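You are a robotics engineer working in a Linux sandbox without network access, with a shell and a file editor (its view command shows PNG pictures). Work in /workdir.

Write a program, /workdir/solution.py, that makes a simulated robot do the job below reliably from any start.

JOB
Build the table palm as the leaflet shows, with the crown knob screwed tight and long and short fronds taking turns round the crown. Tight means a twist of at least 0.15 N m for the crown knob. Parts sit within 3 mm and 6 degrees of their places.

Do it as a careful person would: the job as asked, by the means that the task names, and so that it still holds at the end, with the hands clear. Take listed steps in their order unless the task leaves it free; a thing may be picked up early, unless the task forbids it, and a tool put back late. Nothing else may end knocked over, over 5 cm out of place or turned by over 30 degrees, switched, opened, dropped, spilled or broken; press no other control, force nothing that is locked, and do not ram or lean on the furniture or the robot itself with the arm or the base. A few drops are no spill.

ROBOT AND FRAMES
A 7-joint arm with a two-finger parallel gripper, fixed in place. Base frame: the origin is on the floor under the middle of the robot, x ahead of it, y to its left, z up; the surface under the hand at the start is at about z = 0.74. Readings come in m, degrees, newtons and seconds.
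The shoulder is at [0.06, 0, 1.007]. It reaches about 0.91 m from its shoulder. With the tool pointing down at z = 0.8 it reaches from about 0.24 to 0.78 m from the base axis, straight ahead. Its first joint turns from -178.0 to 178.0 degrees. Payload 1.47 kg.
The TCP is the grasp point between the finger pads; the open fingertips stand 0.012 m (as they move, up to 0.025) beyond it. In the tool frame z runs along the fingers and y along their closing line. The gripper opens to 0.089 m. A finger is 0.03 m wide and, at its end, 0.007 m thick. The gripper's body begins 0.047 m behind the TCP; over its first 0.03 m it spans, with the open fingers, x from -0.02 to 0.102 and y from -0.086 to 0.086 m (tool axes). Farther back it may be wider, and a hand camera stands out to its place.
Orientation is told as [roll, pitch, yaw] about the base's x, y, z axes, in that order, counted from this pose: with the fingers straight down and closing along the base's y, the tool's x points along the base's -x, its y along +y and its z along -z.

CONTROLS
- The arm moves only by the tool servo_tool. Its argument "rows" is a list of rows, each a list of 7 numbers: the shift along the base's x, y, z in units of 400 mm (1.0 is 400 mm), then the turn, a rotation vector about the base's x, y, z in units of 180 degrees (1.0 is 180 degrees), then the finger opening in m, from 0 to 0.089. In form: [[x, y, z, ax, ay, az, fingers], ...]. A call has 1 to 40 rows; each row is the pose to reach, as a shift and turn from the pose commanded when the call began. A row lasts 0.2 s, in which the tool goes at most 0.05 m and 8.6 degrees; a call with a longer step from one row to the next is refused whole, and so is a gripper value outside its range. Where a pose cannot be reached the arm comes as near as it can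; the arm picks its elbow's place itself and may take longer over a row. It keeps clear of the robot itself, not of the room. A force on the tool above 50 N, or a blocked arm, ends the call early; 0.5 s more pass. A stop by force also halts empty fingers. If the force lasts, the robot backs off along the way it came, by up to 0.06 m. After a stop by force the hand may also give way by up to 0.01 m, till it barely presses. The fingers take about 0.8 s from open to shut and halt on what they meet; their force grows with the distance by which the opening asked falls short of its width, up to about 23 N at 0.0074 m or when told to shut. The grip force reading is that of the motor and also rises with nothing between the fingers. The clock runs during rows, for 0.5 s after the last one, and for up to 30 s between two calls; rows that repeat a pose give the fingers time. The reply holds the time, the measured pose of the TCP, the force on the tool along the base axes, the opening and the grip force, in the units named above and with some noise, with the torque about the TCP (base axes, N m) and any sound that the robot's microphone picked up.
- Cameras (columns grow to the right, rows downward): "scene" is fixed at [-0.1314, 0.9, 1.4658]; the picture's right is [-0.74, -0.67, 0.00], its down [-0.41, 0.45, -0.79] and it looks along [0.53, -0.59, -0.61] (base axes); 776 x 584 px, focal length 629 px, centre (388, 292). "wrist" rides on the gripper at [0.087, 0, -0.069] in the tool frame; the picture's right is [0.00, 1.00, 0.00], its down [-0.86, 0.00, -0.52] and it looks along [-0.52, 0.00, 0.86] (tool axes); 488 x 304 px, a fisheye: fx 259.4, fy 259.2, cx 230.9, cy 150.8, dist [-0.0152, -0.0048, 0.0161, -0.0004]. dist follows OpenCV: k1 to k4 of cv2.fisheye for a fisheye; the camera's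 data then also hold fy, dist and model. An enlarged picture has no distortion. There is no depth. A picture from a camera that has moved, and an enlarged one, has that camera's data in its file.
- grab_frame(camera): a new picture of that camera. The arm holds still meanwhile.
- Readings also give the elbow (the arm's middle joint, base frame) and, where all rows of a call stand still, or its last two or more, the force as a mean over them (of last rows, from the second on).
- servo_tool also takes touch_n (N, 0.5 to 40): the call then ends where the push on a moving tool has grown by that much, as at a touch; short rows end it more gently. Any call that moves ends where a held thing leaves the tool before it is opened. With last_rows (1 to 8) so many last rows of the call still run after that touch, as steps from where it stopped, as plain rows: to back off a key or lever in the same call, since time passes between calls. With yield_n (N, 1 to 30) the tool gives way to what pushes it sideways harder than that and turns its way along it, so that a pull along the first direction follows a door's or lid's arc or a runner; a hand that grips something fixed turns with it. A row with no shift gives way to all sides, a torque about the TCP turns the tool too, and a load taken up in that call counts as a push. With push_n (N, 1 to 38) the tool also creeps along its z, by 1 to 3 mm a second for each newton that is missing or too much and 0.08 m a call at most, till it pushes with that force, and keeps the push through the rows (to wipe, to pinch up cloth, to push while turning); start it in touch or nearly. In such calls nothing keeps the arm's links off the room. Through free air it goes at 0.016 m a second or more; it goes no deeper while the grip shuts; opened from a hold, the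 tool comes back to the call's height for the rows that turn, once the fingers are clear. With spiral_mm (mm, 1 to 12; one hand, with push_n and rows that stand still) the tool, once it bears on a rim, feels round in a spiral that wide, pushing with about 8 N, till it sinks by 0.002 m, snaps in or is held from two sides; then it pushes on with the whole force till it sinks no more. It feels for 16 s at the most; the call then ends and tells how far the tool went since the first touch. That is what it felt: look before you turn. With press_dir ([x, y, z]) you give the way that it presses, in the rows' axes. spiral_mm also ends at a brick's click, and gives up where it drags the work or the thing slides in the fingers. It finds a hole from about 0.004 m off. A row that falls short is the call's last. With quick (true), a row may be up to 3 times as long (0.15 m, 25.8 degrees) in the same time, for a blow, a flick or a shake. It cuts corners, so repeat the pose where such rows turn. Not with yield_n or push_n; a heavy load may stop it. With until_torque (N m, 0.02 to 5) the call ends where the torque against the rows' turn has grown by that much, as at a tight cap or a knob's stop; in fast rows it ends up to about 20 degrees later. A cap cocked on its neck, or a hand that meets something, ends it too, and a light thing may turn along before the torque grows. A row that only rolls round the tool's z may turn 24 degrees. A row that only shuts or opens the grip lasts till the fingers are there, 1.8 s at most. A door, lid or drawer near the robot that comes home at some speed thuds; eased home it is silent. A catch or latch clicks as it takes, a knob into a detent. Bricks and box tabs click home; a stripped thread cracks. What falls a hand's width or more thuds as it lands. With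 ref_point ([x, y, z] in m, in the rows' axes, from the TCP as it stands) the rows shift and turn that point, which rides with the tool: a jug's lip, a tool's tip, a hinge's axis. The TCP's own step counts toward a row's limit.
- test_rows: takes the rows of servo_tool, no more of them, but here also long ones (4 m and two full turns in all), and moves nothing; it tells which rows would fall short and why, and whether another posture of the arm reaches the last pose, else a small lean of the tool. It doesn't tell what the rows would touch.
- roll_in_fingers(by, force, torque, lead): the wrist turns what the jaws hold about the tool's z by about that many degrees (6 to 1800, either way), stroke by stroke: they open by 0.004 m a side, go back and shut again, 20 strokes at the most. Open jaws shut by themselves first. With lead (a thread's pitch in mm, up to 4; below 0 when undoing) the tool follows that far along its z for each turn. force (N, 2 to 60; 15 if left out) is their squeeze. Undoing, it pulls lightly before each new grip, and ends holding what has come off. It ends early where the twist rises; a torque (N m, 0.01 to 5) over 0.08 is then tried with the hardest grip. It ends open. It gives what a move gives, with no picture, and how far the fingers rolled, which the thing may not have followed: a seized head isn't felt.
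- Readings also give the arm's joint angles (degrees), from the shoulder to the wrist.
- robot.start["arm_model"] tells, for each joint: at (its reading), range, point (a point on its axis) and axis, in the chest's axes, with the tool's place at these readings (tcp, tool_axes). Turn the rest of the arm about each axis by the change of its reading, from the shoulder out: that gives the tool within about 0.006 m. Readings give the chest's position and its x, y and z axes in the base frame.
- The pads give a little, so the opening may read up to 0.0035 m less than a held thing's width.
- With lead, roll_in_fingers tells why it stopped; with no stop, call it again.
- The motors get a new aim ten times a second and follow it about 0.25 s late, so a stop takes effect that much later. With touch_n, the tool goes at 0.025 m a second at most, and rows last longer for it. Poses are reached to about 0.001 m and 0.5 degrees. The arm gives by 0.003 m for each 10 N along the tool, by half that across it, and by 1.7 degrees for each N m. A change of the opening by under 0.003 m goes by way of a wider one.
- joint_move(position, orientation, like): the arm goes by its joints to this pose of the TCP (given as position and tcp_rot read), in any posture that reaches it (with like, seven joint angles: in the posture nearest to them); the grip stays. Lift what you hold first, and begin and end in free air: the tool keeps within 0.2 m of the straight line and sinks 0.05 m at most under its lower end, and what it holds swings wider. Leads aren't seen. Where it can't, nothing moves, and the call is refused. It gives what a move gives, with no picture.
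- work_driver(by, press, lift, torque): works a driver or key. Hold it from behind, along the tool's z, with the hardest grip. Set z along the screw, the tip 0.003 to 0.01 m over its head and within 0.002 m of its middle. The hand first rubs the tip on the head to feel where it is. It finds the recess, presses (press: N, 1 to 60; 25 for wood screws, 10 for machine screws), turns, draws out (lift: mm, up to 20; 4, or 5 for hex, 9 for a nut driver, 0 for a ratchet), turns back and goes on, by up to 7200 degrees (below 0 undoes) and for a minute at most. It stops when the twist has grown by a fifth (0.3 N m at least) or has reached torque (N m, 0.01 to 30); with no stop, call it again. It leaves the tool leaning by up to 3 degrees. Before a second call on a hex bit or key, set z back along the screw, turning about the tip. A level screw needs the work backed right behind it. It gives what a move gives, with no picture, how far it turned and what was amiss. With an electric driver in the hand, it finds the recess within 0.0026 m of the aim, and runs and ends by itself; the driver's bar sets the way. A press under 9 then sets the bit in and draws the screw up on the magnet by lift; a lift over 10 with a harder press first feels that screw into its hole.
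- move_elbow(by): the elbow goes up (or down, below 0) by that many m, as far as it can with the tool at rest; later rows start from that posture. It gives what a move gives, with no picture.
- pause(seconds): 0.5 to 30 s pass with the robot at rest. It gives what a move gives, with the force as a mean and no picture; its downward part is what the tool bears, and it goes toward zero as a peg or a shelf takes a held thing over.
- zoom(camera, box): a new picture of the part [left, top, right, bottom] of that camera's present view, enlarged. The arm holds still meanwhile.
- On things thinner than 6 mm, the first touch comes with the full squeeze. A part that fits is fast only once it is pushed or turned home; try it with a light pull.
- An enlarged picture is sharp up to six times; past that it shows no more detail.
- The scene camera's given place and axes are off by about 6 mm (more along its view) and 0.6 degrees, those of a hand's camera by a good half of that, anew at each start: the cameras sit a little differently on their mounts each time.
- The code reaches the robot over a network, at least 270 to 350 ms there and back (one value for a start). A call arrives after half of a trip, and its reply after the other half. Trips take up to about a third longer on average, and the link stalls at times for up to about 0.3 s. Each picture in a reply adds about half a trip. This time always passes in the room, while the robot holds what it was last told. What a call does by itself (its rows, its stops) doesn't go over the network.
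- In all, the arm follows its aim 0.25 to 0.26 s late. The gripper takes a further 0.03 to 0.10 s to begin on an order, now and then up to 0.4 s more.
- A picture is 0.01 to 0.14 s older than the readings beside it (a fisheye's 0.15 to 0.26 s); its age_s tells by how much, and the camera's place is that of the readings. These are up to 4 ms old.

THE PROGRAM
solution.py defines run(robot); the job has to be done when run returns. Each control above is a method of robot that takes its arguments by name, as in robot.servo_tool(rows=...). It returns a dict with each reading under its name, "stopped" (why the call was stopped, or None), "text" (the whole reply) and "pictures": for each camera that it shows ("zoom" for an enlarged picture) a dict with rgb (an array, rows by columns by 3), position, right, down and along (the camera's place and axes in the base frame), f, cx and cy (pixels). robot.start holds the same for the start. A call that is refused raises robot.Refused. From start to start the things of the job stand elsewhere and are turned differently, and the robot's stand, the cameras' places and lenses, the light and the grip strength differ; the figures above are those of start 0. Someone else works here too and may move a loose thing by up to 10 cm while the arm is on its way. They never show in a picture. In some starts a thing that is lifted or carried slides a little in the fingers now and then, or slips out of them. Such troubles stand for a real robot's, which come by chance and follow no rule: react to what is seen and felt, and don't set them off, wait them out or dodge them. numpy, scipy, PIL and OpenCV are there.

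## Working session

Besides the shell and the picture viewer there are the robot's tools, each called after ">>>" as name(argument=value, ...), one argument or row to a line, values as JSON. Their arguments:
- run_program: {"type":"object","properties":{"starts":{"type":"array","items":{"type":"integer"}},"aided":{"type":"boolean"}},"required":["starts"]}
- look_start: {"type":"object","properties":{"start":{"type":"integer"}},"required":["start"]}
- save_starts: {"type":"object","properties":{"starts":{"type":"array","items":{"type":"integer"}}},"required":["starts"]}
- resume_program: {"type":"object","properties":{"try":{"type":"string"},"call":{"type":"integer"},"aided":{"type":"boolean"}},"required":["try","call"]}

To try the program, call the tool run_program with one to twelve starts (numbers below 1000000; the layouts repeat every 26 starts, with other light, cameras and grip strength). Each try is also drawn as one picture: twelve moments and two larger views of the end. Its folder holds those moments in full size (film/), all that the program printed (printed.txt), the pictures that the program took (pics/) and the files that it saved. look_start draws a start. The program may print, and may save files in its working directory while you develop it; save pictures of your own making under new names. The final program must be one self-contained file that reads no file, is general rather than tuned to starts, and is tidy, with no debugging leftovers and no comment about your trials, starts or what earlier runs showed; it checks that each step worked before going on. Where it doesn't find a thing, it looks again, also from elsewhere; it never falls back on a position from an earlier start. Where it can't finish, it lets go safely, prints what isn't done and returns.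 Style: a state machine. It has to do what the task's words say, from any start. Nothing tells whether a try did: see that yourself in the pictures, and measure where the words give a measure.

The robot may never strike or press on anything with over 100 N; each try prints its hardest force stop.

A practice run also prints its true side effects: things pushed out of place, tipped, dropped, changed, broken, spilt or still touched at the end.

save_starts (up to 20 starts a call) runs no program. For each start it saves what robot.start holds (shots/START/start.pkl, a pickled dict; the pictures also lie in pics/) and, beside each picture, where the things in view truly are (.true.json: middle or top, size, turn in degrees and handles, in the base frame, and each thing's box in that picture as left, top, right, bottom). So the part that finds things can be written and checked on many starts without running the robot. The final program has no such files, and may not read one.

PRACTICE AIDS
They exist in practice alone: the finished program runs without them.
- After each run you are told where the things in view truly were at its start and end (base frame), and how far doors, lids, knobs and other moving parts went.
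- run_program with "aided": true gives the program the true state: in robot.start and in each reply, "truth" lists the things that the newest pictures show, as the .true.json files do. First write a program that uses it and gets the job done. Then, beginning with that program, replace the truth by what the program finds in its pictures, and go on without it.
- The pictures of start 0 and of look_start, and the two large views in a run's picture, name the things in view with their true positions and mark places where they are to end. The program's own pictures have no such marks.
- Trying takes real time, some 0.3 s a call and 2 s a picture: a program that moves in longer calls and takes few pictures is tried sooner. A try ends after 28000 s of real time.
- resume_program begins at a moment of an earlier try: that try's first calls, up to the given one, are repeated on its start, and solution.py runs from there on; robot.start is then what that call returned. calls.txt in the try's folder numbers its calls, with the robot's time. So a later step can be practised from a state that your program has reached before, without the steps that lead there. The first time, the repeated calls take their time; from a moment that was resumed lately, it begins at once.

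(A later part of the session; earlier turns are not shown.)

```bash
cd /workdir; cat src/e_parts.py src/f_site.py
```

```text
# ---------------------------------------------------------------- the parts

def filled(pieces, step):
    """Points all through convex pieces, about a step apart."""
    spans = [np.linspace(piece[a], piece[b], int(2 * np.ptp(piece, axis=0).max() / step) + 2).reshape(-1, 3)
             for piece in pieces for a, b in [np.triu_indices(len(piece), 1)]]
    points = np.vstack(list(pieces) + spans)
    return points[np.unique(np.floor(points / step), axis=0, return_index=True)[1]]


def lathed(*profile):
    """A convex body of revolution, from pairs of radius and height in mm."""
    return np.vstack([circle(radius / 1000, z / 1000, 20) for radius, z in profile])


def box(length, width, low, high):
    return grid((-length / 2, length / 2), (-width / 2, width / 2), (low, high))


class Round(Shape):
    """A part of the trunk, or the knob. Its frame is in the middle of its underside, z up."""
    SPACING = 0.002

    def __init__(self, name, profile, smooth, width, grip, tilts):
        """The profile runs from the underside to the top; its smooth corners show only in the outline."""
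        super().__init__([lathed(*profile)])
        self.name, self.width, self.tilts = name, width, tilts
        self.tip_height, self.grip_height = np.array(grip) / 1000
        self.profile = np.array([(0, 0), *profile, (0, profile[-1][1])]) / 1000
        self.normals = unit(np.diff(self.profile, axis=0))[:, ::-1] * [1, -1]
        self.height = self.profile[-1, 1]
        top = self.profile[self.profile[:, 1] == self.height, 0].max()
        self.cloud = np.vstack([filled(self.pieces, 0.006)] + [circle(r, self.height, 40) for r in np.arange(top, 0, -0.004)])
        self.hole, self.rim = loop(circle(0.0055, self.height, 60)), loop(circle(top, self.height, 60))
        circles = [loop(circle(r, z, int(2 * np.pi * r / self.SPACING))) for r, z in self.profile[1:-1]]
        self.circles = np.vstack(circles)
        self.corner = np.concatenate([np.full(len(points), k) for k, points in enumerate(circles)])
        self.sharp = ~np.isin(self.corner, smooth)

    def edges(self, view, T):
        """The curves that this view shows of the part."""
        eye = apply(inverse(T), view.eye)
        offsets = (self.normals * (self.profile[:-1] - [0, eye[2]])).sum(1)
        outward = unit(self.circles[:, :2]) @ eye[:2]
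        below, above = (self.normals[band, 0] * outward > offsets[band] for band in (self.corner, self.corner + 1))
        curves = [self.circles[(below ^ above) | (below & self.sharp)]]
        for a, b, reach, offset in zip(self.profile, self.profile[1:], self.normals[:, 0] * np.hypot(*eye[:2]), offsets):
            for turn in np.degrees(np.arccos(offset / reach)) * np.array([1, -1]) if abs(offset) < reach else ():
                first, last = (r * heading(azimuth_of(eye) + turn) + z * Z for r, z in (a, b))
                line = np.linspace(first, last, int(np.linalg.norm(b - a) / self.SPACING) + 2)[1:]
                curves.append(np.hstack([line, np.tile(unit(last - first), (len(line), 1))]))
        return np.vstack(curves)

    def resting(self, tilt, yaw, place):
        """Its pose with its middle over the place and its lowest point on it."""
        turn = spin(yaw * Z) @ spin(tilt * Y)
        return pose(turn, place - (turn @ self.middle) * [1, 1, 0] - (self.points @ turn[2]).min() * Z)


class Frond(Shape):
    """A frond. Its frame is where the tab meets the stalk, the tab pointing down and the blade along x."""
    TAB, THICKNESS, BREADTH = 0.018, 0.008, 0.0125
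    SAG = pose(spin(3.3 * Y), [0.001, 0, 0.0015])

    def __init__(self, name, stalk, rib, widths, sweep, droop, margin, rests):
        stalk = np.insert(np.vstack([[(-4, 0), (4, 0)], stalk]), 1, 0, axis=1) / 1000
        u = np.linspace(0, 1, 24)[:, None]
        spine = np.hstack([(1 - u) ** 3, 3 * u * (1 - u) ** 2, 3 * u * u * (1 - u), u ** 3]) @ np.insert(rib, 1, 0, axis=1) / 1000
        along = unit(np.gradient(spine, axis=0, edge_order=2))
        width = np.polynomial.chebyshev.chebval(2 * u - 1, widths) / 1000
        rise = along * np.polyval(sweep, width) - np.cross(along, Y) * np.polyval(droop, width)
        tips = [spine + rise + side * width * Y for side in (1, -1)]
        leaflets = [np.stack([spine - 0.0035 * along, belly - 0.0018 * along, tip, belly + 0.0018 * along,
                              spine + 0.0035 * along], 1) for tip in tips for belly in [0.2 * spine + 0.8 * tip]]
        joints = np.vstack([stalk[3:5].mean(0), spine[2::3]])
        girth = np.linspace(0.002, 0.0006, len(joints))[:, None, None] * np.array([Y, -Y, Z - X, X - Z])
        ribs = [np.vstack((joints[:, None] + girth)[i:i + 2]) for i in range(len(joints) - 1)]
        tab = np.vstack([box(0.008, 0.005, -0.0155, 0), box(0.0056, 0.0026, -self.TAB, 0)])
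        super().__init__([np.vstack([stalk + 0.0035 * Y, stalk - 0.0035 * Y]), tab, *np.vstack(leaflets), *ribs])
        self.name, self.cloud, self.tip = name, filled(self.pieces, 0.004), spine[-1]
        self.heel, self.neck = 0.004 * Z, stalk[2:5].mean(0)
        self.blade_cloud = filled(np.vstack(leaflets), 0.004)
        self.blade = Obstacles([(filled([side[0] for side in leaflets], 0.002), 0.0025),
                                (filled(np.vstack([side[1:] for side in leaflets]), 0.003), margin)], lambda points: -1.0, None)
        self.stalk_marks = np.linspace(self.heel, self.neck, 8)
        self.blade_marks = np.vstack([(0.3 * spine + 0.7 * tip)[1::3] for tip in tips] + [spine[[0, 8, 16, 23]]])
        self.belly_pitch = dict(rests)[0]
        self.rests = [self.lying(roll, pitch) for roll, pitch in rests]
        self.rests.append(pose(spin(3 * Y), (BOARD_HEIGHT + self.TAB) * Z - self.middle[0] * X))

    def lying(self, roll, pitch):
        turn = spin(pitch * Y) @ spin(roll * X)
        return pose(turn, [*(-turn @ self.middle)[:2], -(self.points @ turn[2]).min()])


FOOT = Round("trunk foot", [(5.5, 0), (7.2, 0), (27, 0), (26.5, 9), (17, 26), (5.5, 26)], [3], 0.053, (2, 5), (0, 120, 180))
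SECTION = Round("trunk section", [(5.5, 0), (7.2, 0), (14.2, 0), (15.1, 11), (18.1, 24), (17.6, 27), (5.5, 27)], [3, 4],
                0.036, (9, 26), (0, 82, 180))
COCONUTS = Round("coconut ring", [(5.5, 0), (16, 0), (22, 2), (25.5, 8), (22, 14), (16, 16), (5.5, 16)], [2, 3, 4],
                 0.048, (2, 7), (0, 90))
CROWN = Round("crown", [(5.5, 0), (26, 0), (29, 5), (29, 22), (5.5, 22)], [], 0.058, (5, 14), (0, 90, 180))
KNOB = Round("crown knob", [(2.7, 0), (9, 0), (9, 6), (12.8, 7), (12.8, 22), (2, 30)], [2, 3, 4, 5], 0.0255, (8, 15), (0, 90, 180))
LONG = Frond("long frond", [(35.6, 23.1), (34.4, 29.6), (28.2, 30.2), (-3.9, 10.3)],
             [(36.8, 29.1), (65.5, 54.0), (111.9, 36.8), (123.5, 13.4)], (18.4, -3.4, -7.3), (0.395, -0.001), (0.29, -0.0027),
             0.0055, [(0, 13), (180, -18), (72, 0), (-72, 0)])
SHORT = Frond("short frond", [(26.1, 31.4), (26.0, 39.2), (18.8, 40.6), (-3.9, 10.9)],
              [(23.8, 40.6), (35.6, 73.5), (75.4, 88.3), (96.9, 73.1)], (16.4, -3.0, -6.6), (0.265, 0.0006), (0.18, 0.0002),
              0.003, [(68, 11), (-68, 11), (0, 42), (180, -48)])
TRUNK = [FOOT] + [SECTION] * 4 + [COCONUTS, CROWN]
SLOTS = [pose(spin(45 * k * Z), 0.02035 * heading(45 * k) + CROWN.height * Z) for k in range(8)]
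SLOT_EDGES = rectangle(0.0086, 0.0056, count=6)
HOLDER_EDGES = np.vstack([rectangle(*HOLDER_SIZE, count=8), SLOT_EDGES])
CROWN_EDGES = np.vstack([CROWN.rim] + [np.hstack([apply(slot, SLOT_EDGES[:, :3]), SLOT_EDGES[:, 3:] @ slot[:3, :3].T])
                                        for slot in SLOTS])


class Part:
    """One of the things to build with, where it was last seen."""

    def __init__(self, kind, T, quality=1.0):
        self.kind, self.pose, self.quality, self.moved = kind, T, quality, False

    @property
    def middle(self):
        return apply(self.pose, self.kind.middle)

    @property
    def bodies(self):
        return self.kind.bodies(self.pose)

    @property
    def cloud(self):
        return apply(self.pose, self.kind.cloud)


def soft(excess, width):
    return np.clip(0.5 + excess / width, 0, 1)


def greenness(view):
    def make():
        a, b = view.tint
        leafy = 0.7 * (a + b - 0.42 - 12 / (view.rgb[..., 1] + 6))
        return soft(np.minimum(np.minimum(leafy, a + 0.2 * b - 0.1), b + 0.05), 0.2)
    return view.cached("greenness", make)


def brassiness(view):
    def make():
        a, b = view.tint
        return cv2.morphologyEx(soft(np.minimum(b + 0.3 * a - 0.5, 0.2 - a), 0.2), cv2.MORPH_CLOSE, np.ones((5, 5)))
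    return view.cached("brassiness", make)


def showing(views, point):
    return [view for view in views if view.sample(view.free, view.project(point[None]))[0] > 0.99]


def ridges(view):
    """How clear an edge there is, from 0 to 1, at every pixel and across each of eight directions."""
    def make():
        width = max(0.0005 * view.focal / (view.eye[2] - TABLE_HEIGHT), 1.0)
        image = cv2.GaussianBlur(contrast(view), (0, 0), 0.6 * width)
        gx, gy = (cv2.Sobel(image, cv2.CV_32F, *order, scale=width / 4) for order in ((1, 0), (0, 1)))
        xx, xy, yy = (cv2.transform(product, np.ones((1, 3))) for product in (gx * gx, gx * gy, gy * gy))
        slopes = [np.sqrt(np.abs(c * c * xx + 2 * c * s * xy + s * s * yy)) for c, s, _ in np.float32(circle(1, count=16)[:8])]
        return np.dstack([np.clip((slopes[k] - 0.5 * slopes[k - 4]) / 0.08, 0, 1) for k in range(8)])
    return view.cached("ridges", make)


def edge_evidence(view, curves, T, shifts=np.zeros((1, 3)), mask=None):
    """For each shift of the curves, the sum of the edges along them, and the number of their points in sight."""
    pixels, normals = across(view, curves, T)
    seen = view.sample(view.free if mask is None else mask, pixels) > 0.99
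    spots = pixels[seen] + (view.project(T[:3, 3] + shifts) - view.project(T[:3, 3]))[:, None]
    columns, rows = (spots + 0.5).clip(0, np.array(view.size) - 1).astype(int).transpose(2, 0, 1)
    directions = np.round(np.arctan2(normals[seen, 1], normals[seen, 0]) * 8 / np.pi).astype(int) % 8
    return ridges(view)[rows, columns, directions].sum(1), seen.sum()


def edge_score(view, curves, T):
    """How well curves lie on edges, from 0 to 1."""
    total, count = edge_evidence(view, curves, T)
    return total[0] / max(count, len(curves) / 2)


def roundness(view):
    """How fully edges enclose each pixel, at the same distance on opposite sides."""
    def make():
        cell = 0.002 * view.focal / 0.52
        size = tuple(int(side / cell) for side in view.size)
        total = np.zeros(size[::-1], np.float32)
        for k, direction in enumerate(circle(1, count=16)[:8, :2]):
            edges = cv2.dilate(cv2.resize(ridges(view)[..., k] * view.free, size, interpolation=cv2.INTER_AREA), None)
            sides = [[cv2.warpAffine(edges, np.column_stack([np.eye(2), np.round(side * r * direction)]), size)
                      for r in range(5, 18)] for side in (1, -1)]
            total += np.minimum(*sides).max(0) / 8
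        return cv2.resize(cv2.GaussianBlur(total, (0, 0), 1), view.size)
    return view.cached("roundness", make)


def kinds_by_colour(view, points):
    """The round parts that have the colour of most of these points."""
    a, b = (np.median(view.sample(channel, view.project(points))) for channel in view.tint)
    if a > 0.15:
        return [CROWN] if b > 0.2 else []
    return [COCONUTS, KNOB] * int(b + 0.5 * a > 0.38) + [FOOT, SECTION] * int(a < -0.08 and b + 0.5 * a < 0.5)


def identify(views, site, place, options, reach, covers):
    """Of the options, pairs of a round kind and a tilt, the one that explains most edges near the place."""
    masks = [np.float32(view.free * ~view.draw(covers, 1)) for view in views]
    steps = np.arange(-reach, reach + 1e-6, 0.001)
    shifts, rough = grid(steps, steps, [0]), []
    for (kind, tilt), floor in itertools.product(options, set(site.floor(place + circle(0.015, count=8)))):
        for yaw in range(0, 360, 12) if tilt % 180 else (0,):
            T, gain = kind.resting(tilt, yaw, [*place[:2], floor]), 0
            for view, mask in zip(views, masks):
                total, count = edge_evidence(view, kind.edges(view, T), T, shifts, mask)
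                gain = gain + cv2.dilate(np.float32(total - 0.45 * count).reshape(len(steps), -1), np.ones((2, 2)))
            rough.append((gain.max(), kind, shifted(T, shifts[gain.argmax()])))
    best, most = Part(None, None, 0.0), 0.0
    for _, kind, T in sorted(rough, key=lambda guess: -guess[0])[:3]:
        T = fit_edges(views, kind.edges, T, ANYHOW, (0.003, 0.002, 0.001), stiffness=0.1, covers=covers)[0]
        near = grid(*[(-0.0005, 0, 0.0005)] * 2, [0])
        total, count = np.sum([(sums.max(), seen) for view, mask in zip(views, masks)
                               for sums, seen in [edge_evidence(view, kind.edges(view, T), T, near, mask)]], axis=0)
        if total - 0.45 * count > most:
            best, most = Part(kind, T, total / max(count, 0.4 * len(kind.edges(views[0], T)) * len(views))), total - 0.45 * count
    best.gain = most / len(views)
    return best


def guess_fronds(views, site, field, covers):
    """Rough poses of fronds, the likeliest first, from the colours of stalk and blade."""
    masks = {id(view): greenness(view) * ~view.draw(covers, 1) for view in views}
    colours = {"stalk": lambda a, b: a < 0.45,
               LONG: lambda a, b: (b < 0.27 + 0.6 * a) & (a > 0.25),
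               SHORT: lambda a, b: (b > 0.27 + 0.6 * a) & (a > 0.3)}
    images = {(name, id(view)): cv2.dilate(masks[id(view)] * (0.3 + 0.7 * np.float32(test(*view.tint))), None)
              for name, test in colours.items() for view in views}
    layers, guesses = {}, []
    for kind in (LONG, SHORT):
        names = ["stalk"] * 2 * len(kind.stalk_marks) + [kind] * len(kind.blade_marks)
        for rest in kind.rests:
            marks = apply(rest, np.vstack([kind.stalk_marks, kind.stalk_marks, kind.blade_marks]))
            keys = [(name, round(z / 0.008)) for name, z in zip(names, marks[:, 2])]
            for name, level in set(keys) - set(layers):
                layers[name, level] = field.lay(views, lambda view: images[name, id(view)], site.table + 0.008 * level)
            score, turned = field.search([layers[key] for key in keys], marks, range(0, 360, 6))
            guesses += [Part(kind, T @ rest, quality) for quality, T in field.peaks(score, turned, site.table, 0.015, 0.5)]
    return sorted(guesses, key=lambda guess: -guess.quality)


def fit_frond(views, frond, site, covers, cells, **options):
    """Refines a frond's pose. A tab that stands in a holder is left out of the comparison."""
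    if site.holder_of(frond) is not None:
        covers = covers + [apply(frond.pose, box(0.012, 0.01, -Frond.TAB - 0.002, 0))]
    T, overlap, sights = fit_outline(views, frond.kind, frond.pose, ANYHOW, cells, greenness, covers, **options)
    return Part(frond.kind, T, overlap * min(sights / 0.5, 1))


def find_fronds(views, site, field, covers):
    def blade(frond):
        return apply(frond.pose, frond.kind.blade_marks).mean(0)

    def others(frond=None):
        return covers + [body for other in fronds if other is not frond for body in other.bodies]

    guesses, fronds = guess_fronds(views, site, field, covers), []
    for _ in range(16):
        if not guesses:
            break
        rivals = [guess for guess in guesses if np.linalg.norm(blade(guess) - blade(guesses[0])) < 0.025]
        seeing = sorted(showing(views, blade(rivals[0])), key=lambda view: np.linalg.norm(view.eye - blade(rivals[0])))[:4]
        best = Part(None, None, 0.0)
        for rival in rivals[:8]:
            if best.quality < 0.88:
                best = max(best, fit_frond(seeing, rival, site, others(), (0.005, 0.003)), key=lambda frond: frond.quality)
        guesses = [guess for guess in guesses if guess not in rivals]
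        if best.quality > 0.6:
            fronds.append(best)
            tree = cKDTree(best.cloud)
            guesses = [guess for guess in guesses
                       if np.median(tree.query(apply(guess.pose, guess.kind.blade_marks))[0]) > 0.012]
    fronds = [fit_frond(showing(views, blade(frond)), frond, site, others(frond), (0.002, 0.001)) for frond in fronds]
    return [frond for frond in fronds if frond.quality > 0.65]


def refit(views, part, site):
    """A part's pose from close pictures, with a quality that tells whether it is there at all."""
    kind, covers = part.kind, site.covers(part)
    if isinstance(kind, Frond):
        found = fit_frond(views, part, site, covers, (0.003, 0.0015, 0.0007))
        if site.holder_of(found) is not None:
            roll = np.degrees(np.arcsin(found.pose[2, 1])) * unit(np.cross(found.pose[:3, 1], Z))
            found.pose = nudged(found.pose, np.r_[0, 0, 0, -roll], np.zeros(3))
        return found if found.quality > 0.7 else None
    if kind is KNOB:
        T, overlap, sights = fit_outline(views, kind, part.pose, SHIFT, (0.002, 0.001, 0.0005), brassiness, covers, 0.3)
        T[2, 3] = site.floor(T[None, :3, 3])[0]
        return Part(kind, T, overlap) if overlap > 0.75 and sights > 0.4 else None
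    T = fit_edges(views, kind.hole, part.pose, SHIFT, (0.004, 0.003, 0.0015), stiffness=0.05)[0]
    T = fit_edges(views, kind.edges if kind is CROWN else kind.hole, T, LEANING, (0.002, 0.001, 0.0006), stiffness=0.002)[0]
    if angle_between(T[:3, 2], Z) < 5:
        T = pose(None, apply(T, kind.height * Z) - kind.height * Z)
    quality = min(edge_score([view], kind.hole, T) for view in views)
    return Part(kind, T, quality) if quality > 0.7 else None


def on_trunk(view, part):
    """Whether the part's top shows its colour on either side of the rod."""
    top = apply(part.pose, part.kind.height * Z)
    arcs = [[heading(azimuth_of(top - view.eye) + side * turn) for turn in range(45, 91, 5)] for side in (1, -1)]
    return all(part.kind in ring_kinds(view, top + 0.0138 * arc) for arc in np.array(arcs))


def guess_crown(views, site):
    """The crown's pose to a degree or so, from its rim, its dark slots and the fronds that stand in it."""
    crown = site.crown()
    T = fit_edges(views, CROWN.rim, crown.pose, SLIDE, (0.004, 0.002), covers=site.covers(crown))[0]
    slots = [slot[:3, 3] + 0.002 * k * slot[:3, 0] for slot in SLOTS for k in (-1, 0, 1)]
    blades = [apply(inverse(crown.pose) @ frond.pose, frond.kind.blade_marks) for frond in site.planted()]

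    def score(candidate):
        return sum(sum(view.sample(greenness(view), view.project(apply(candidate, marks))).mean() for marks in blades)
                   - view.sample(contrast(view), view.project(apply(candidate, slots)))[:, 1].mean() for view in views)
    return max((pose(spin((azimuth_of(T[:3, 0]) + turn) * Z), T[:3, 3]) for turn in range(-44, 45)), key=score)


def fit_crown(views, site, covers=()):
    """The pose of the crown on the trunk from its rim and its slots, or None."""
    crown = site.crown()
    above = [body for part in site.loose + site.built if part.middle[2] > crown.middle[2] for body in part.bodies]
    T, support = fit_edges(views, CROWN_EDGES, crown.pose, FLAT, (0.002, 0.0012, 0.001), stiffness=0.05,
                           covers=above + list(covers))
    return T if support > 0.45 else None


def palm_still_there(view, site, covers):
    """Whether the crown, the knob or the pot is seen in its place."""
    knob = next(part for part in site.built if part.kind is KNOB)
    fronds = [body for frond in site.planted() for body in frond.bodies] + covers
    return (fit_crown([view], site, covers) is not None
            or fit_outline([view], KNOB, knob.pose, SLIDE, (0.002, 0.001), brassiness, fronds)[1] > 0.55
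            or fit_pot([view], site.pot, covers=site.covers()[1:] + covers) is not None)


def still_there(view, part, site):
    """False if the picture shows the part's place, and the part is not in it."""
    kind = part.kind
    if kind in TRUNK:
        T = fit_edges([view], kind.hole, part.pose, SLIDE, (0.003, 0.0015))[0]
        return edge_score([view], kind.hole, T) > 0.7
    image = brassiness if kind is KNOB else greenness
    _, overlap, sights = fit_outline([view], kind, part.pose, SLIDE, (0.002, 0.001), image, site.covers(part))
    return overlap > 0.55 or sights < 0.15


def fit_holder(views, holder, site):
    """The pose of an empty holder from close pictures, or None."""
    covers = [body for part in site.loose for body in part.bodies]
    T = fit_edges(views, HOLDER_EDGES, holder, SLIDE, (0.004, 0.003, 0.002), covers=covers)[0]
    T, support = fit_edges(views, SLOT_EDGES, T, SLIDE, (0.0015, 0.001), covers=covers)
    return T if support > 0.6 else None


def fit_in_hand(view, part, site):
    """The pose of a part that may have slid down between the pads and turned about their closing line.

    One picture hardly tells how far a frond has sunk, so its pose changes only on clear evidence, and its tab never sinks.
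    """
    kind, closing, none = part.kind, view.tool[:3, 1], np.zeros(3)
    down = unit(closing * closing[2] - Z)
    freedom = np.array([[*closing, *none], [*np.cross(closing, down), *none], [*down, *none], [*none, *closing]])
    if kind is KNOB:
        return part.pose
    if kind in TRUNK:
        T, support = fit_edges([view], kind.hole, part.pose, freedom, (0.004, 0.003, 0.0015, 0.0006),
                               stiffness=np.array([0.05, 0.5, 0.01, 0.05]))
        return T if support > 0.5 else part.pose
    covers = [body for other in site.loose + site.built if other.kind in (CROWN, LONG, SHORT) for body in other.bodies]
    about, cells = apply(inverse(part.pose) @ view.tool, 0.012 * Z), (0.004, 0.003, 0.0015, 0.001)
    unmoved = fit_outline([view], kind, part.pose, freedom[:1], cells, greenness, covers)[1]
    T, overlap, _ = fit_outline([view], kind, part.pose, freedom, cells, greenness, covers, np.array([0.3, 1, 0.3, 0.1]), about)
    if overlap < max(unmoved + 0.13, 0.75):
        return part.pose
    return shifted(T, max(apply(part.pose, -Frond.TAB * Z)[2] - apply(T, -Frond.TAB * Z)[2], 0) * Z)


# ---------------------------------------------------------------- what stands on the table

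class Site:
    """All that is known of the table and the things on it."""
    ROD_RADIUS, ROD_LENGTH, STUD_LENGTH = 0.005, 0.184, 0.013

    def __init__(self, table, shoulder):
        self.table, self.shoulder = table, shoulder
        self.pot = self.leaflet = self.rack = None
        self.boards, self.loose, self.built = [], [], []

    def floor(self, points):
        """The height of what lies under each point: the table or a board."""
        heights = np.full(len(points), self.table)
        for T, size in self.boards:
            heights[(np.abs(apply(inverse(T), points)[:, :2]) < np.array(size) / 2).all(1)] = T[2, 3]
        return heights

    def inside(self, points):
        """How far each point lies within the part of the table that the boards, the pot and the leaflet mark out."""
        marks = [apply(T, box(*size, 0, 0)) for T, size in self.boards] + [apply(self.pot, circle(POT_RADIUS))]
        if self.leaflet is not None:
            marks.append(apply(self.leaflet, box(0, SHEET_WIDTH, 0, 0)))
        sides = ConvexHull(np.vstack(marks)[:, :2]).equations
        return -(points[:, :2] @ sides[:, :2].T + sides[:, 2]).max(1)

    def holders(self):
        return [] if self.rack is None else [self.rack @ pose(None, place) for place in HOLDERS]

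    def holder_of(self, frond):
        return next((holder for holder in self.holders()
                     if gap(holder, frond.pose)[0] < 0.009 and frond.pose[2, 2] > 0.95), None)

    def pot_bodies(self):
        return [apply(self.pot, lathed((60, -38), (76, -4), (76, 0))),
                apply(self.pot, lathed((5, 0), (5, 1000 * self.ROD_LENGTH)))]

    def leaflet_bodies(self):
        if self.leaflet is None:
            return []
        front = sheet_points((0, SHEET_LENGTH), (-SHEET_WIDTH / 2, SHEET_WIDTH / 2))
        return [apply(self.leaflet, np.vstack([front, front * [1.4, 1, 0]]))]

    def fixtures(self):
        """Bodies of all that is not there to be picked up."""
        holders = [apply(holder, box(*HOLDER_SIZE, -HOLDER_HEIGHT, 0)) for holder in self.holders()]
        return self.pot_bodies() + self.leaflet_bodies() + holders + [body for part in self.built for body in part.bodies]

    def move_pot(self, T):
        for part in self.built:
            part.pose = shifted(part.pose, T[:3, 3] - self.pot[:3, 3])
        self.pot = T

    def move_rack(self, by):
        self.rack[:3, 3] += by

    def move_crown(self, T):
        """The pot and all that is built go along with the crown."""
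        move = T @ inverse(self.crown().pose)
        self.pot = move @ self.pot
        for part in self.built:
            part.pose = move @ part.pose

    def seat(self):
        """The height at which the next part of the trunk comes to rest."""
        return self.pot[2, 3] + sum(part.kind.height for part in self.built if part.kind in TRUNK)

    def planted(self):
        return [part for part in self.built if isinstance(part.kind, Frond)]

    def crown(self):
        return next(part for part in self.built if part.kind is CROWN)

    def slots(self):
        return [self.crown().pose @ slot for slot in SLOTS]

    def free_slots(self, kind):
        """The empty slots that this kind of frond may take, long and short taking turns."""
        slots = self.slots()
        taken = {min(range(8), key=lambda k: gap(slots[k], frond.pose)[0]): frond.kind for frond in self.planted()}
        return [slot for k, slot in enumerate(slots)
                if k not in taken and all((k - j) % 2 == (other is not kind) for j, other in taken.items())]

    def canopy(self, points):
        """Heights that are safe even if someone has moved the pot or a part."""
        heights = np.full(len(points), self.table + 0.115)
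        if self.pot is not None:
            top = max([self.pot[2, 3] + self.ROD_LENGTH] + [part.cloud[:, 2].max() for part in self.built])
            near = np.linalg.norm(points[:, :2] - self.pot[:2, 3], axis=1) < (0.25 if self.planted() else 0.135)
            heights[near] = top + 0.008
        return heights

    def obstacles(self, without=None):
        column = np.vstack([circle(0.07, z, 24) for z in np.arange(0.75, 1.11, 0.02)]) + self.shoulder * [1, 1, 0]
        clouds = [(column, 0.01)]
        if self.pot is None:
            return Obstacles(clouds, lambda points: self.table + 0.235, self.canopy)
        bowl = np.vstack([circle(r, 0, 80) for r in np.arange(POT_RADIUS, 0, -0.008)] + [circle(0.07, -0.018, 80)])
        clouds += [(apply(self.pot, bowl), 0.002),
                   (apply(self.pot, grid([0], [0], np.arange(0, self.ROD_LENGTH, 0.004))), self.ROD_RADIUS)]
        if self.leaflet is not None:
            sheet = sheet_points(np.linspace(0, SHEET_LENGTH, 20), np.linspace(-SHEET_WIDTH / 2, SHEET_WIDTH / 2, 28))
            clouds.append((apply(self.leaflet, np.vstack([sheet, sheet[::3] * [1.4, 1, 0]])), 0.012))
        for T, (length, width) in self.boards:
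            rim = grid(np.linspace(-0.5, 0.5, 61), np.linspace(-0.5, 0.5, 61), [0])
            clouds.append((apply(T, rim[np.abs(rim).max(1) == 0.5] * [length, width, 0] - 0.003 * Z), 0.001))
        block = grid(*(np.linspace(-side / 2, side / 2, 6) for side in HOLDER_SIZE), (0, -0.008))
        clouds += [(apply(holder, block), 0.0) for holder in self.holders()]
        clouds += [(part.cloud, 0.0) for part in self.loose + self.built if part is not without]
        return Obstacles(clouds, self.floor, self.canopy)

    def covers(self, part=None):
        """Bodies that may hide this part, or be taken for it."""
        return self.pot_bodies() + self.leaflet_bodies() + [
            body for other in self.loose + self.built
            if other is not part and (part is None or np.linalg.norm(other.middle - part.middle) < 0.25)
            for body in other.bodies]
```

```bash
cd /workdir; cat src/g_plan.py
```

```text
# ---------------------------------------------------------------- choosing how to hold a part and where to put it

RELEASE = 0.008


class Hold:
    """A way to hold a part: the tool's pose in the part's frame, and the part's width between the fingers."""

    def __init__(self, rotation, contact, aside, depth, width, cost):
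        """The contact lies aside of the pads' middle line and by depth within the fingertips."""
        self.grasp = pose(rotation, contact + rotation @ [-aside, 0, depth - finger_tip(width)])
        self.pivot, self.width, self.cost = contact, width, cost


@functools.lru_cache(None)
def upright_holds(kind):
    """Across a round part that stands on the table, from above or leaning."""
    holds = []
    for azimuth, tilt in itertools.product(range(0, 360, 15), (0, 10, 20, 30, 40, -10, -20)):
        aside = -np.clip(0.0004 * tilt, -0.008, 0.008)
        _, cosine, sine = heading(90, abs(tilt))
        depth = (kind.grip_height - kind.tip_height - (0.015 - abs(aside)) * sine) / cosine
        holds.append(Hold(frame(heading(azimuth, tilt - 90), heading(azimuth, tilt)), kind.grip_height * Z,
                          aside, depth, kind.width, abs(tilt) / 8))
    return holds


def sparing(kind, holds):
    """The holds in which the fingers keep off the blade, dearer the closer they come to it."""
    for hold in holds:
        room = min(kind.blade.hand(hold.grasp, hold.width + spare, Planner.APPROACH) for spare in (0, 0.016))
        hold.cost += 6 * max(1 - room / 0.004, 0) ** 2 if room > 0 else np.inf
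    return [hold for hold in holds if hold.cost < np.inf]


@functools.lru_cache(None)
def flank_holds(kind):
    """On the two flanks of a frond's stalk, from any side, and best with the camera on the side of the blade."""
    holds, stalk = [], np.linspace(kind.heel, kind.neck, 40)
    places = np.arange(-0.005, 0.027, 0.0035)
    for lean, camera, tips in itertools.product(range(-180, 180, 10), (1, -1), grid(places, [0], places)):
        hold = Hold(frame(heading(0, lean - 90), camera * heading(0, lean)), tips, 0, 0, Frond.THICKNESS, 0.0)
        x, _, z = apply(inverse(hold.grasp), stalk).T
        depth = finger_tip(hold.width) - z
        covered = (np.abs(x) < 0.013) & (depth > 0.001)
        length = covered.mean() * np.linalg.norm(kind.neck - kind.heel)
        if length > 0.012 and 0.004 < depth[covered].mean() < 0.018 and abs(x[covered].mean()) < 0.008:
            hold.pivot = stalk[covered].mean(0)
            hold.cost = 600 * max(0.022 - length, 0) + 80 * np.linalg.norm(hold.pivot) + 1.5 * (camera < 0)
            holds.append(hold)
    return sparing(kind, holds)


@functools.lru_cache(None)
def edge_holds(kind):
    """On the back and the belly of a frond's stalk, for a frond that lies on its side."""
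    holds, along = [], unit(kind.neck - kind.heel)
    for side, camera, lean, share, aside, depth in itertools.product(
            (1, -1), (1, -1), range(0, 61, 10), (0.35, 0.5, 0.65), (-0.008, -0.004, 0, 0.004, 0.008), (0.002, 0.005, 0.008)):
        _, cosine, sine = heading(90, lean)
        rotation = frame(-cosine * side * Y - sine * along, camera * (cosine * along - sine * side * Y))
        holds.append(Hold(rotation, kind.heel + share * (kind.neck - kind.heel), aside, depth, Frond.BREADTH,
                          8 + 500 * (0.008 - depth) + 200 * abs(aside)))
    return sparing(kind, holds)


def levelling(frond):
    """The least roll of a frond about its stalk after which fingers that shut level meet two sides of the stalk squarely."""
    kind = frond.kind
    along = unit(kind.neck - kind.heel)
    roll = np.degrees(np.arctan2(frond.pose[2, 1], frond.pose[2, :3] @ np.cross(along, Y)))
    return nudged(np.eye(4), np.r_[0, 0, 0, (90 * round(roll / 90) - roll) * along], kind.heel)


def parked(holder, yaw):
    """A frond as it stands in this holder."""
    return holder @ pose(spin(yaw * Z), (Frond.TAB - HOLDER_HEIGHT) * Z)


def on_tip(kind, place, yaw, pitch):
    """A frond with the tip of its blade on this place."""
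    turn = spin(yaw * Z) @ spin(pitch * Y)
    return pose(turn, place - (turn @ kind.tip) * [1, 1, 0] - (kind.blade_cloud @ turn[2]).min() * Z)


def laying_down(kind, hold, goal, shares, press=0.0):
    """Tool poses that swing a frond from the tip of its blade down onto its belly, while it turns between the pads."""
    start, on_pads = goal @ hold.grasp, apply(inverse(hold.grasp), hold.pivot)
    yaw, pitch = azimuth_of(goal[:3, 1]) - 90, np.degrees(np.arctan2(-goal[2, 0], goal[2, 2]))
    tip = apply(goal, kind.tip) * [1, 1, 0] + apply(goal, kind.blade_cloud)[:, 2].min() * Z
    rising = unit(np.cross(start[:3, 2], -Z)) * max(angle_between(start[:3, 2], -Z) - 25, 0)
    path = []
    for share in shares:
        pivot = apply(on_tip(kind, tip, yaw, pitch + share * (kind.belly_pitch + 5 - pitch)), hold.pivot)
        turn = spin(share ** 1.5 * rising) @ start[:3, :3]
        path.append(pose(turn, pivot + press * unit(tip - pivot) - turn @ on_pads))
    return path


def backed(tool, distance):
    return shifted(tool, -distance * tool[:3, 2])


def tightness(room):
    """The cost of having only so much room."""
    return np.inf if room < 0 else 12 * max(1 - room / 0.008, 0) ** 2 + 2 * max(1 - room / 0.025, 0)


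class Plan:
    """How to pick a part up, how it turns as the fingers shut, and the pose to bring it to."""

    def __init__(self, hold, opening, twist, goal, cost):
        self.hold, self.opening, self.twist, self.goal, self.cost = hold, opening, twist, goal, cost


class Planner:
    """Finds the holds that leave the hand most room, both where a part lies and where it is to go."""
    APPROACH = 0.055

    def __init__(self, arm, site, part, failed, twist=np.eye(4)):
        self.arm, self.site, self.part = arm, site, part
        self.twist, self.lying = twist, part.pose @ twist
        self.failed = [tool for tool in failed if gap(tool, part.pose)[0] < 0.1]
        self.obstacles = site.obstacles(without=part)

    def effort(self, *tools):
        """The cost of the arm's postures for these tool poses."""
        model, cost = self.arm.joints_model, 0.0
        for tool in tools:
            joints = model.posture(tool)
            if joints is None or self.obstacles.cloud(model.links(joints), Obstacles.LINK_RADIUS) < 0.01:
                return np.inf
            cost = max(cost, 12 * model.strain(joints) ** 2 + abs(joints[6]) / 120 + abs(joints[2]) / 15)
        return cost

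    def picks(self):
        """The holds that the hand has room for where the part lies, with cost and opening, the cheapest first."""
        around, picks = self.obstacles.within(self.part.middle, 0.3), []
        for hold in self.holds():
            tool = self.lying @ hold.grasp
            if tool[2, 2] > -0.4:
                continue
            cost = hold.cost + 10 * sum(gap(tool, other)[0] < 0.015 and gap(tool, other)[1] < 25 for other in self.failed)
            wide = tightness(around.hand(tool, hold.width + 0.016, self.APPROACH))
            narrow = np.inf if wide < 3 else 3 + tightness(around.hand(tool, hold.width + 0.009, self.APPROACH))
            if min(wide, narrow) < np.inf:
                picks.append((cost + min(wide, narrow), hold.width + (0.016 if wide <= narrow else 0.009), hold))
        return sorted(picks, key=lambda pick: pick[0])

    def holds(self):
        kind = self.part.kind
        if isinstance(kind, Frond):
            return flank_holds(kind) if abs(self.lying[2, 1]) < 0.7 else edge_holds(kind)
        return upright_holds(kind)

    def best(self, goals, picks=None, limit=np.inf, steepest=72, onward=lambda hold, goal: []):
        """The cheapest plan that brings the part to one of the goals, or None. onward gives the tool's poses from there on."""
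        def crowding(around, tools):
            cost = 0.0
            for tool, spare in itertools.product(tools, (RELEASE, 0)):
                if cost < np.inf:
                    cost = max(cost, tightness(around.hand(tool, hold.width + spare, self.APPROACH)))
            return cost

        surroundings = [self.obstacles.within(goal[:3, 3], 0.28) for goal in goals]
        best, tried = None, 0
        for cost, opening, hold in self.picks if picks is None else picks:
            if cost >= limit or tried > 400:
                break
            ends = [(crowding(around, [goal @ hold.grasp]), goal, around) for goal, around in zip(goals, surroundings)
                    if angle_between((goal @ hold.grasp)[:3, 2], -Z) < steepest]
            ends = sorted((end for end in ends if cost + end[0] < limit), key=lambda end: end[0])
            if not ends:
                continue
            tool = self.lying @ hold.grasp
            cost += self.effort(tool, backed(tool, self.APPROACH))
            tried += 1
            for extra, goal, around in ends:
                if cost + extra < limit - 1:
                    end, later = goal @ hold.grasp, onward(hold, goal)
                    total = cost + max(extra, crowding(around, later)) + self.effort(end, shifted(end, 0.06 * Z), *later)
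                    tried += 1
                    if total < limit:
                        best, limit = Plan(hold, opening, self.twist, goal, total), total
        return best

    def on_rod(self, height):
        return [pose(spin(yaw * Z), [*self.site.pot[:2, 3], height]) for yaw in range(0, 360, 30)]

    def to_thread(self):
        return self.best(self.on_rod(self.site.pot[2, 3] + Site.ROD_LENGTH))

    def to_screw(self):
        straight = [pick for pick in self.picks if pick[2].grasp[2, 2] < -0.999]
        return self.best(self.on_rod(self.site.pot[2, 3] + Site.ROD_LENGTH), straight)

    def to_plant(self):
        return self.best(self.site.free_slots(self.part.kind), limit=45)

    def to_park(self):
        """Into an empty holder, from where the frond can be taken in another hold."""
        taken = [self.site.holder_of(part) for part in self.site.loose]
        goals = [parked(holder, yaw) for holder in self.site.holders() for yaw in (0, 180)
                 if not any(other is not None and gap(other, holder)[0] < 0.01 for other in taken)]
        blade = self.part.kind.blade_cloud
        return self.best([goal for goal in goals if self.obstacles.cloud(apply(goal, blade)) > 0.006])

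    def free_places(self, radius, count):
        """The places on the table, in easy reach, that have most room round them."""
        shoulder = self.site.shoulder * [1, 1, 0]
        places = np.array([shoulder + r * heading(azimuth) for r in np.arange(0.3, 0.65, 0.02) for azimuth in range(-60, 71, 2)])
        places[:, 2] = self.site.floor(places)
        level = np.array([np.ptp(self.site.floor(place + circle(radius, count=16))) == 0 for place in places])
        standing = self.obstacles.points[self.obstacles.points[:, 2] > self.site.table + BOARD_HEIGHT + 0.002]
        room = np.minimum(cKDTree(standing[:, :2]).query(places[:, :2])[0], 1.5 * self.site.inside(places))
        score = np.minimum(room, radius + 0.07) - 0.04 * ~level - 0.03 * np.linalg.norm(places - self.part.middle, axis=1)
        chosen = []
        for place in places[np.argsort(-score)]:
            if len(chosen) < count and all(np.linalg.norm(place - other) > 0.06 for other in chosen):
                chosen.append(place)
        return chosen

    def may_lie(self, T):
        """Whether the part would lie there on one level, well on the table and clear of all else."""
        points = apply(T, self.part.kind.cloud)
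        return (np.ptp(self.site.floor(points)) == 0 and self.site.inside(points).min() > 0.01
                and self.obstacles.cloud(points + 0.025 * Z) > 0.015)

    def to_turn_over(self):
        """Onto the tip of its blade at a free place, best leaning a little to the side of its belly."""
        kind = self.part.kind
        tips = [(place + 0.06 * heading(yaw), yaw) for place in self.free_places(0.07, 4) for yaw in range(0, 360, 30)]
        tips = [tip for tip in tips if self.may_lie(on_tip(kind, *tip, kind.belly_pitch))][:24]
        x, _, z = kind.tip - (kind.heel + kind.neck) / 2
        for lean, limit in ((-14, 18), (-4, 24), (6, 35), (16, np.inf)):
            goals = [on_tip(kind, *tip, 90 + np.degrees(np.arctan2(z, x)) + lean) for tip in tips]
            plan = self.best(goals, self.picks[:150], limit, 88, lambda hold, goal: laying_down(kind, hold, goal, (0.5, 1)))
            if plan is not None:
                return plan
        return None

    def to_move(self, picks=None):
        """To a free place, lying as it does. A frond lies with its tab towards the robot, and on its belly if it stood."""
        kind, lying, goals = self.part.kind, self.lying[:3, :3], []
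        if isinstance(kind, Frond) and lying[2, 2] > 0.9:
            lying = spin(kind.belly_pitch * Y)
        for place in self.free_places(np.ptp(kind.points, axis=0).max() / 2, 4):
            outward = azimuth_of(place - self.site.shoulder)
            for turn in range(-60, 61, 30) if isinstance(kind, Frond) else range(0, 360, 45):
                goal = pose(spin((outward + turn - azimuth_of(lying[:, 0])) * Z) @ lying)
                goals.append(shifted(goal, place - apply(goal, kind.middle) * [1, 1, 0] - apply(goal, kind.points)[:, 2].min() * Z))
        return self.best([goal for goal in goals if self.may_lie(goal)], picks)

    def way_up(self, tool, width):
        """The level shift after which the part is lifted without catching under anything."""
        def cost(aside):
            path = np.vstack([np.linspace(0, aside, 8), aside + np.linspace(0, 0.06 * Z, 15)]) + 0.004 * Z
            near = self.obstacles.tree.query(np.vstack([cloud + shift for shift in path]), distance_upper_bound=0.004)[0]
            return np.isfinite(near).sum() + 200 * np.linalg.norm(aside)

        cloud = self.part.cloud
        asides = [distance * heading(azimuth) for distance in (0.015, 0.03, 0.05) for azimuth in range(0, 360, 30)]
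        return min([np.zeros(3)] + [aside for aside in asides if all(
            self.obstacles.hand(shifted(tool, share * aside + 0.004 * Z), width, self.APPROACH) > 0.002 for share in (0.5, 1))], key=cost)
```

```bash
cd /workdir; cat src/h_arm.py
```

```text
# ---------------------------------------------------------------- moving and looking

class Arm:
    """Moves the robot, keeps track of its commanded pose and takes its pictures."""
    ROW_SHIFT, ROW_TURN = 0.045, 8.2

    def __init__(self, robot):
        self.robot = robot
        self.joints_model = Kinematics(robot.start)
        self.lens = robot.start["pictures"]["wrist"]
        self.camera = CameraSetup()
        self.read(robot.start)
        self.aim = self.tool.copy()
        self.opening = WIDE_OPEN
        self.load = None

    def read(self, reply):
        self.reply = reply
        self.tool = pose(Rotation.from_euler("xyz", reply["tcp_rot"], degrees=True).as_matrix() @ TOOL_DOWN,
                         reply["position"])
        self.joints = np.array(reply["joint angles"], float)
        self.width = reply["opening"]
        self.force = np.array(reply.get("mean force", reply["wrist_force"]), float)
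        return reply

    def command(self, name, **arguments):
        """Calls a control that moves the tool in its own way."""
        try:
            self.read(getattr(self.robot, name)(**arguments))
        except self.robot.Refused as refusal:
            raise Trouble(f"{name} was refused: {refusal}")
        self.aim = self.tool.copy()
        if self.load is not None and (self.width < 0.003 or "held thing left" in (self.reply["stopped"] or "")):
            self.load = None
            raise Lost("the part has slipped out of the fingers")
        return self.reply

    def follow(self, poses, opening=None, **options):
        """Runs the tool through the poses, a row each. Returns why it stopped early, or None."""
        if opening is not None:
            self.opening = float(np.clip(opening, 0, WIDE_OPEN))
        for first in range(0, len(poses), 40):
            part = poses[first:first + 40]
            rows = [[*((T[:3, 3] - self.aim[:3, 3]) / 0.4), *(rotvec_of(T[:3, :3] @ self.aim[:3, :3].T) / 180),
                     self.opening] for T in part]
            stopped = self.command("servo_tool", rows=np.round(rows, 6).tolist(), **options)["stopped"]
            if stopped:
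                return stopped
            distance, angle = gap(self.tool, part[-1])
            if "push_n" in options or "yield_n" in options or distance > 0.008 or angle > 4:
                continue
            if np.linalg.norm(self.force) > 2.5:
                self.aim = part[-1].copy()
            elif distance < 0.0016 and angle < 0.8:
                self.aim = blend(part[-1], self.tool, 0.3)
        return None

    def line(self, goal, step=ROW_SHIFT, rest=0, **options):
        """A straight move. Returns why it stopped early, or None."""
        distance, angle = gap(self.aim, goal)
        count = int(max(distance / step, angle / self.ROW_TURN)) + 1
        return self.follow([blend(self.aim, goal, (i + 1) / count) for i in range(count)] + [goal] * rest, **options)

    def settle(self, goal):
        for _ in range(2):
            distance, angle = gap(self.tool, goal)
            if distance < 0.0006 and angle < 0.35:
                break
            self.line(goal, rest=1)

    def grip(self, opening):
        self.follow([self.aim] * 2, opening)

    def ease_grip(self):
        """Holds on so lightly that the load can turn between the pads."""
        self.grip(self.width - 0.0015)

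    def weight(self):
        """What the hand bears."""
        self.command("pause", seconds=1.5)
        return -self.force[2]

    def outline(self):
        """Points of the hand and its load, in the tool frame."""
        corners = hand_corners(self.width).reshape(-1, 3)
        return corners if self.load is None else np.vstack([corners, self.load])

    def clearance(self, obstacles, tool, joints=None):
        """The least distance of the hand, its load and the arm from the obstacles."""
        clear = obstacles.hand(tool, self.width)
        if self.load is not None:
            clear = min(clear, obstacles.cloud(apply(tool, self.load)))
        if joints is not None:
            clear = min(clear, obstacles.cloud(self.joints_model.links(joints), obstacles.LINK_RADIUS))
        return clear

    def raised(self, tool, joints, height):
        """Joints that lift the tool to this height, drawing it in where the reach ends."""
        if tool[2, 3] >= height:
            return joints
        inward = unit((self.joints_model.shoulder - tool[:3, 3]) * [1, 1, 0])
        for draw in (0, 0.04, 0.09, 0.15):
            found = self.joints_model.solve(shifted(tool, Z * (height - tool[2, 3]) + inward * draw), joints)
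            if found is not None:
                return found
        return None

    def rows_along(self, corners):
        """Joints and poses along straight lines in joint space, as far apart as rows may be."""
        path, last = [], self.aim
        for a, b in zip(corners, corners[1:]):
            done = 0.0
            while done < 1 and np.abs(b - a).max() > 1e-6:
                share = min(1 - done, 14 / np.abs(b - a).max())
                while True:
                    joints = a + (done + share) * (b - a)
                    tool = self.joints_model.forward(joints)[0]
                    distance, angle = gap(last, tool)
                    excess = max(distance / self.ROW_SHIFT, angle / self.ROW_TURN)
                    if excess <= 1:
                        break
                    share *= 0.97 / excess
                path.append((joints, tool))
                done, last = done + share + 1e-9, tool
        return path

    def ways(self, now, goal, posture, obstacles):
        """Ways to the goal as corners in joint space: first those high enough even if things were moved, the low ones first."""
        def is_high(joints):
            points = apply(self.joints_model.forward(joints)[0], self.outline())
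            return (points[:, 2] > obstacles.canopy(points)).all()

        wariness = (False,) if gap(self.aim, goal)[0] < 0.05 else (True, False)
        for aside, wary in itertools.product((0, 0.04, 0.09), wariness):
            tools = [shifted(T, aside * obstacles.way_out(T[:3, 3])) for T in (self.aim, goal)]
            low = [self.joints_model.solve(T, joints) for T, joints in zip(tools, (now, posture))]
            for height in (0, 0.89, 0.94, 1.0, 1.04, 1.08, 1.13, 1.2):
                high = [None if joints is None else self.raised(T, joints, height) for T, joints in zip(tools, low)]
                if all(joints is not None for joints in high) and (not wary or all(map(is_high, np.linspace(*high, 9)))):
                    yield [now, low[0], *high, low[1], posture]

    def route(self, goal, posture, obstacles):
        """The first way to the goal that keeps well clear of the obstacles, else the one with most room, else None."""
        now = self.joints_model.solve(self.aim, self.joints)
        ends = [(T, self.clearance(obstacles, T)) for T in (self.aim, goal)]

        def room(joints, tool):
            need = min([0.025] + [clear - 0.002 + 0.15 * gap(T, tool)[0] for T, clear in ends])
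            return 1 + (self.clearance(obstacles, tool, joints) - need) / max(need, 0.005)

        best, most = None, 0.2
        for corners in self.ways(self.joints if now is None else now, goal, posture, obstacles):
            path = self.rows_along(corners)
            halves = [((a[0] + b[0]) / 2, blend(a[1], b[1], 0.5)) for a, b in zip(path, path[1:])]
            least = np.inf
            for point in path + halves:
                least = min(least, room(*point))
                if least <= most:
                    break
            else:
                best, most = [tool for _, tool in path] + [goal], least
            if most >= 1:
                break
        return best

    def travel(self, goal, obstacles):
        """Goes to the goal round the obstacles. Returns False where it finds no way."""
        posture = self.joints_model.posture(goal)
        if posture is None:
            return False
        for attempt in range(3):
            path = self.route(goal, posture, obstacles)
            if path is None:
                return False
            stopped = self.follow(path)
            if not stopped and 0.003 < gap(self.tool, goal)[0] < 0.015:
                self.follow([self.aim])
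                self.line(goal, rest=1)
            distance, angle = gap(self.tool, goal)
            if distance < 0.004 and angle < 2:
                return True
            if stopped and np.linalg.norm(self.force) > 8:
                self.line(shifted(self.aim, 0.03 * unit(self.force)))
                raise Trouble("the hand met something on its way")
            if attempt < 2:
                self.change_posture(attempt)
        return False

    def change_posture(self, thoroughly):
        """Frees an arm that has run into the end of a joint."""
        posture = self.joints_model.posture(self.tool)
        if thoroughly and posture is not None and self.tool[2, 3] > 1.1:
            angles = Rotation.from_matrix(self.tool[:3, :3] @ TOOL_DOWN).as_euler("xyz", degrees=True)
            self.command("joint_move", position=self.tool[:3, 3].tolist(), orientation=angles.tolist(),
                         like=posture.tolist())
        else:
            self.command("move_elbow", by=0.15)

    def pixel(self, tool, target):
        """Where the target lies in the fisheye picture, and how far away."""
        ray = apply(inverse(tool @ CAMERA), target)
        off_axis = np.arctan2(np.hypot(*ray[:2]), ray[2])
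        return self.lens["f"] * off_axis * unit(ray[:2]) + [self.lens["cx"], self.lens["cy"]], np.linalg.norm(ray)

    def shoot(self, target, radius):
        """An enlarged wrist picture of a ball round the target."""
        self.follow([self.aim])
        centre, distance = self.pixel(self.tool, target)
        size = np.array(self.lens["rgb"].shape[1::-1])
        half = max(self.lens["f"] * np.arctan2(radius, distance), 30)
        centre = np.clip(centre, [half, 12], size - [half, 12])
        reach = np.minimum(half, np.minimum(centre, size - centre))
        try:
            reply = self.robot.zoom(camera="wrist", box=np.r_[centre - reach, centre + reach].round().astype(int).tolist())
        except self.robot.Refused as refusal:
            raise Trouble(f"zoom was refused: {refusal}")
        return View(reply["pictures"]["zoom"], self.camera, self.tool, self.width)

    def eye_pose(self, target, eye, side, bearing=17.0):
        """The tool pose with the camera at the eye, on this side of the hand, and the target clear of the fingers."""
        out, ray = heading(side), target - eye
        pitch = np.degrees(np.arctan2(ray @ out, -ray[2])) + bearing
        rotation = frame(heading(side, pitch - 90), out)
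        return pose(rotation, eye - rotation @ CAMERA[:3, 3])

    def look(self, target, radius, obstacles, distance=0.28, slant=20, apart=()):
        """Goes to the nearest pose with a free view of the target and takes a picture.

        The line of sight leans by about the slant and differs from those of the views in apart.
        """
        own = hand_corners(self.width)[:12].reshape(-1, 3)
        own = unit((own if self.load is None else np.vstack([own, self.load])) - CAMERA[:3, 3])
        size = np.array(self.lens["rgb"].shape[1::-1])
        outward = azimuth_of(target - self.joints_model.shoulder)
        sides = [azimuth_of(self.aim[:3, 0])] + [outward + turn for turn in range(-135, 136, 45)]
        options = []
        for around, (further, lean) in itertools.product(range(0, 360, 30), ((0, 1), (0.1, 1), (0.04, 1.6), (0.06, 0.5))):
            direction = heading(outward + around, 90 - slant * lean)
            spread = min([angle_between(direction, view.eye - target) for view in apart] + [90])
            eye = target + (distance + further) * direction
            cost = 60 * obstacles.hides(eye, target, radius / 2) + 30 * further + 5 * abs(lean - 1) + max(1.6 * slant - spread, 0)
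            for side, bearing in itertools.product(sides, (17, 28)):
                tool = self.eye_pose(target, eye, side, bearing)
                spot, _ = self.pixel(tool, target)
                ray = unit(apply(inverse(tool), target) - CAMERA[:3, 3])
                free = np.arccos((own @ ray).max()) * (distance + further) / radius
                if (spot > 25).all() and (spot < size - 25).all():
                    shift, turn = gap(self.aim, tool)
                    options.append((cost + max(shift / 0.06, turn / 11) + abs(wrap(side - outward)) / 40
                                    + 60 * max(0.8 - free, 0), tool))
        tools = (tool for _, tool in sorted(options, key=lambda option: option[0])
                 if all(self.clearance(obstacles, shifted(tool, rise * Z)) > 0.025 for rise in (0, 0.05, 0.1, 0.15))
                 and self.joints_model.is_easy(tool))
        for tool in itertools.islice(tools, 8):
            if self.travel(tool, obstacles):
                return self.shoot(target, radius)
        raise Trouble("no place to look from")
```

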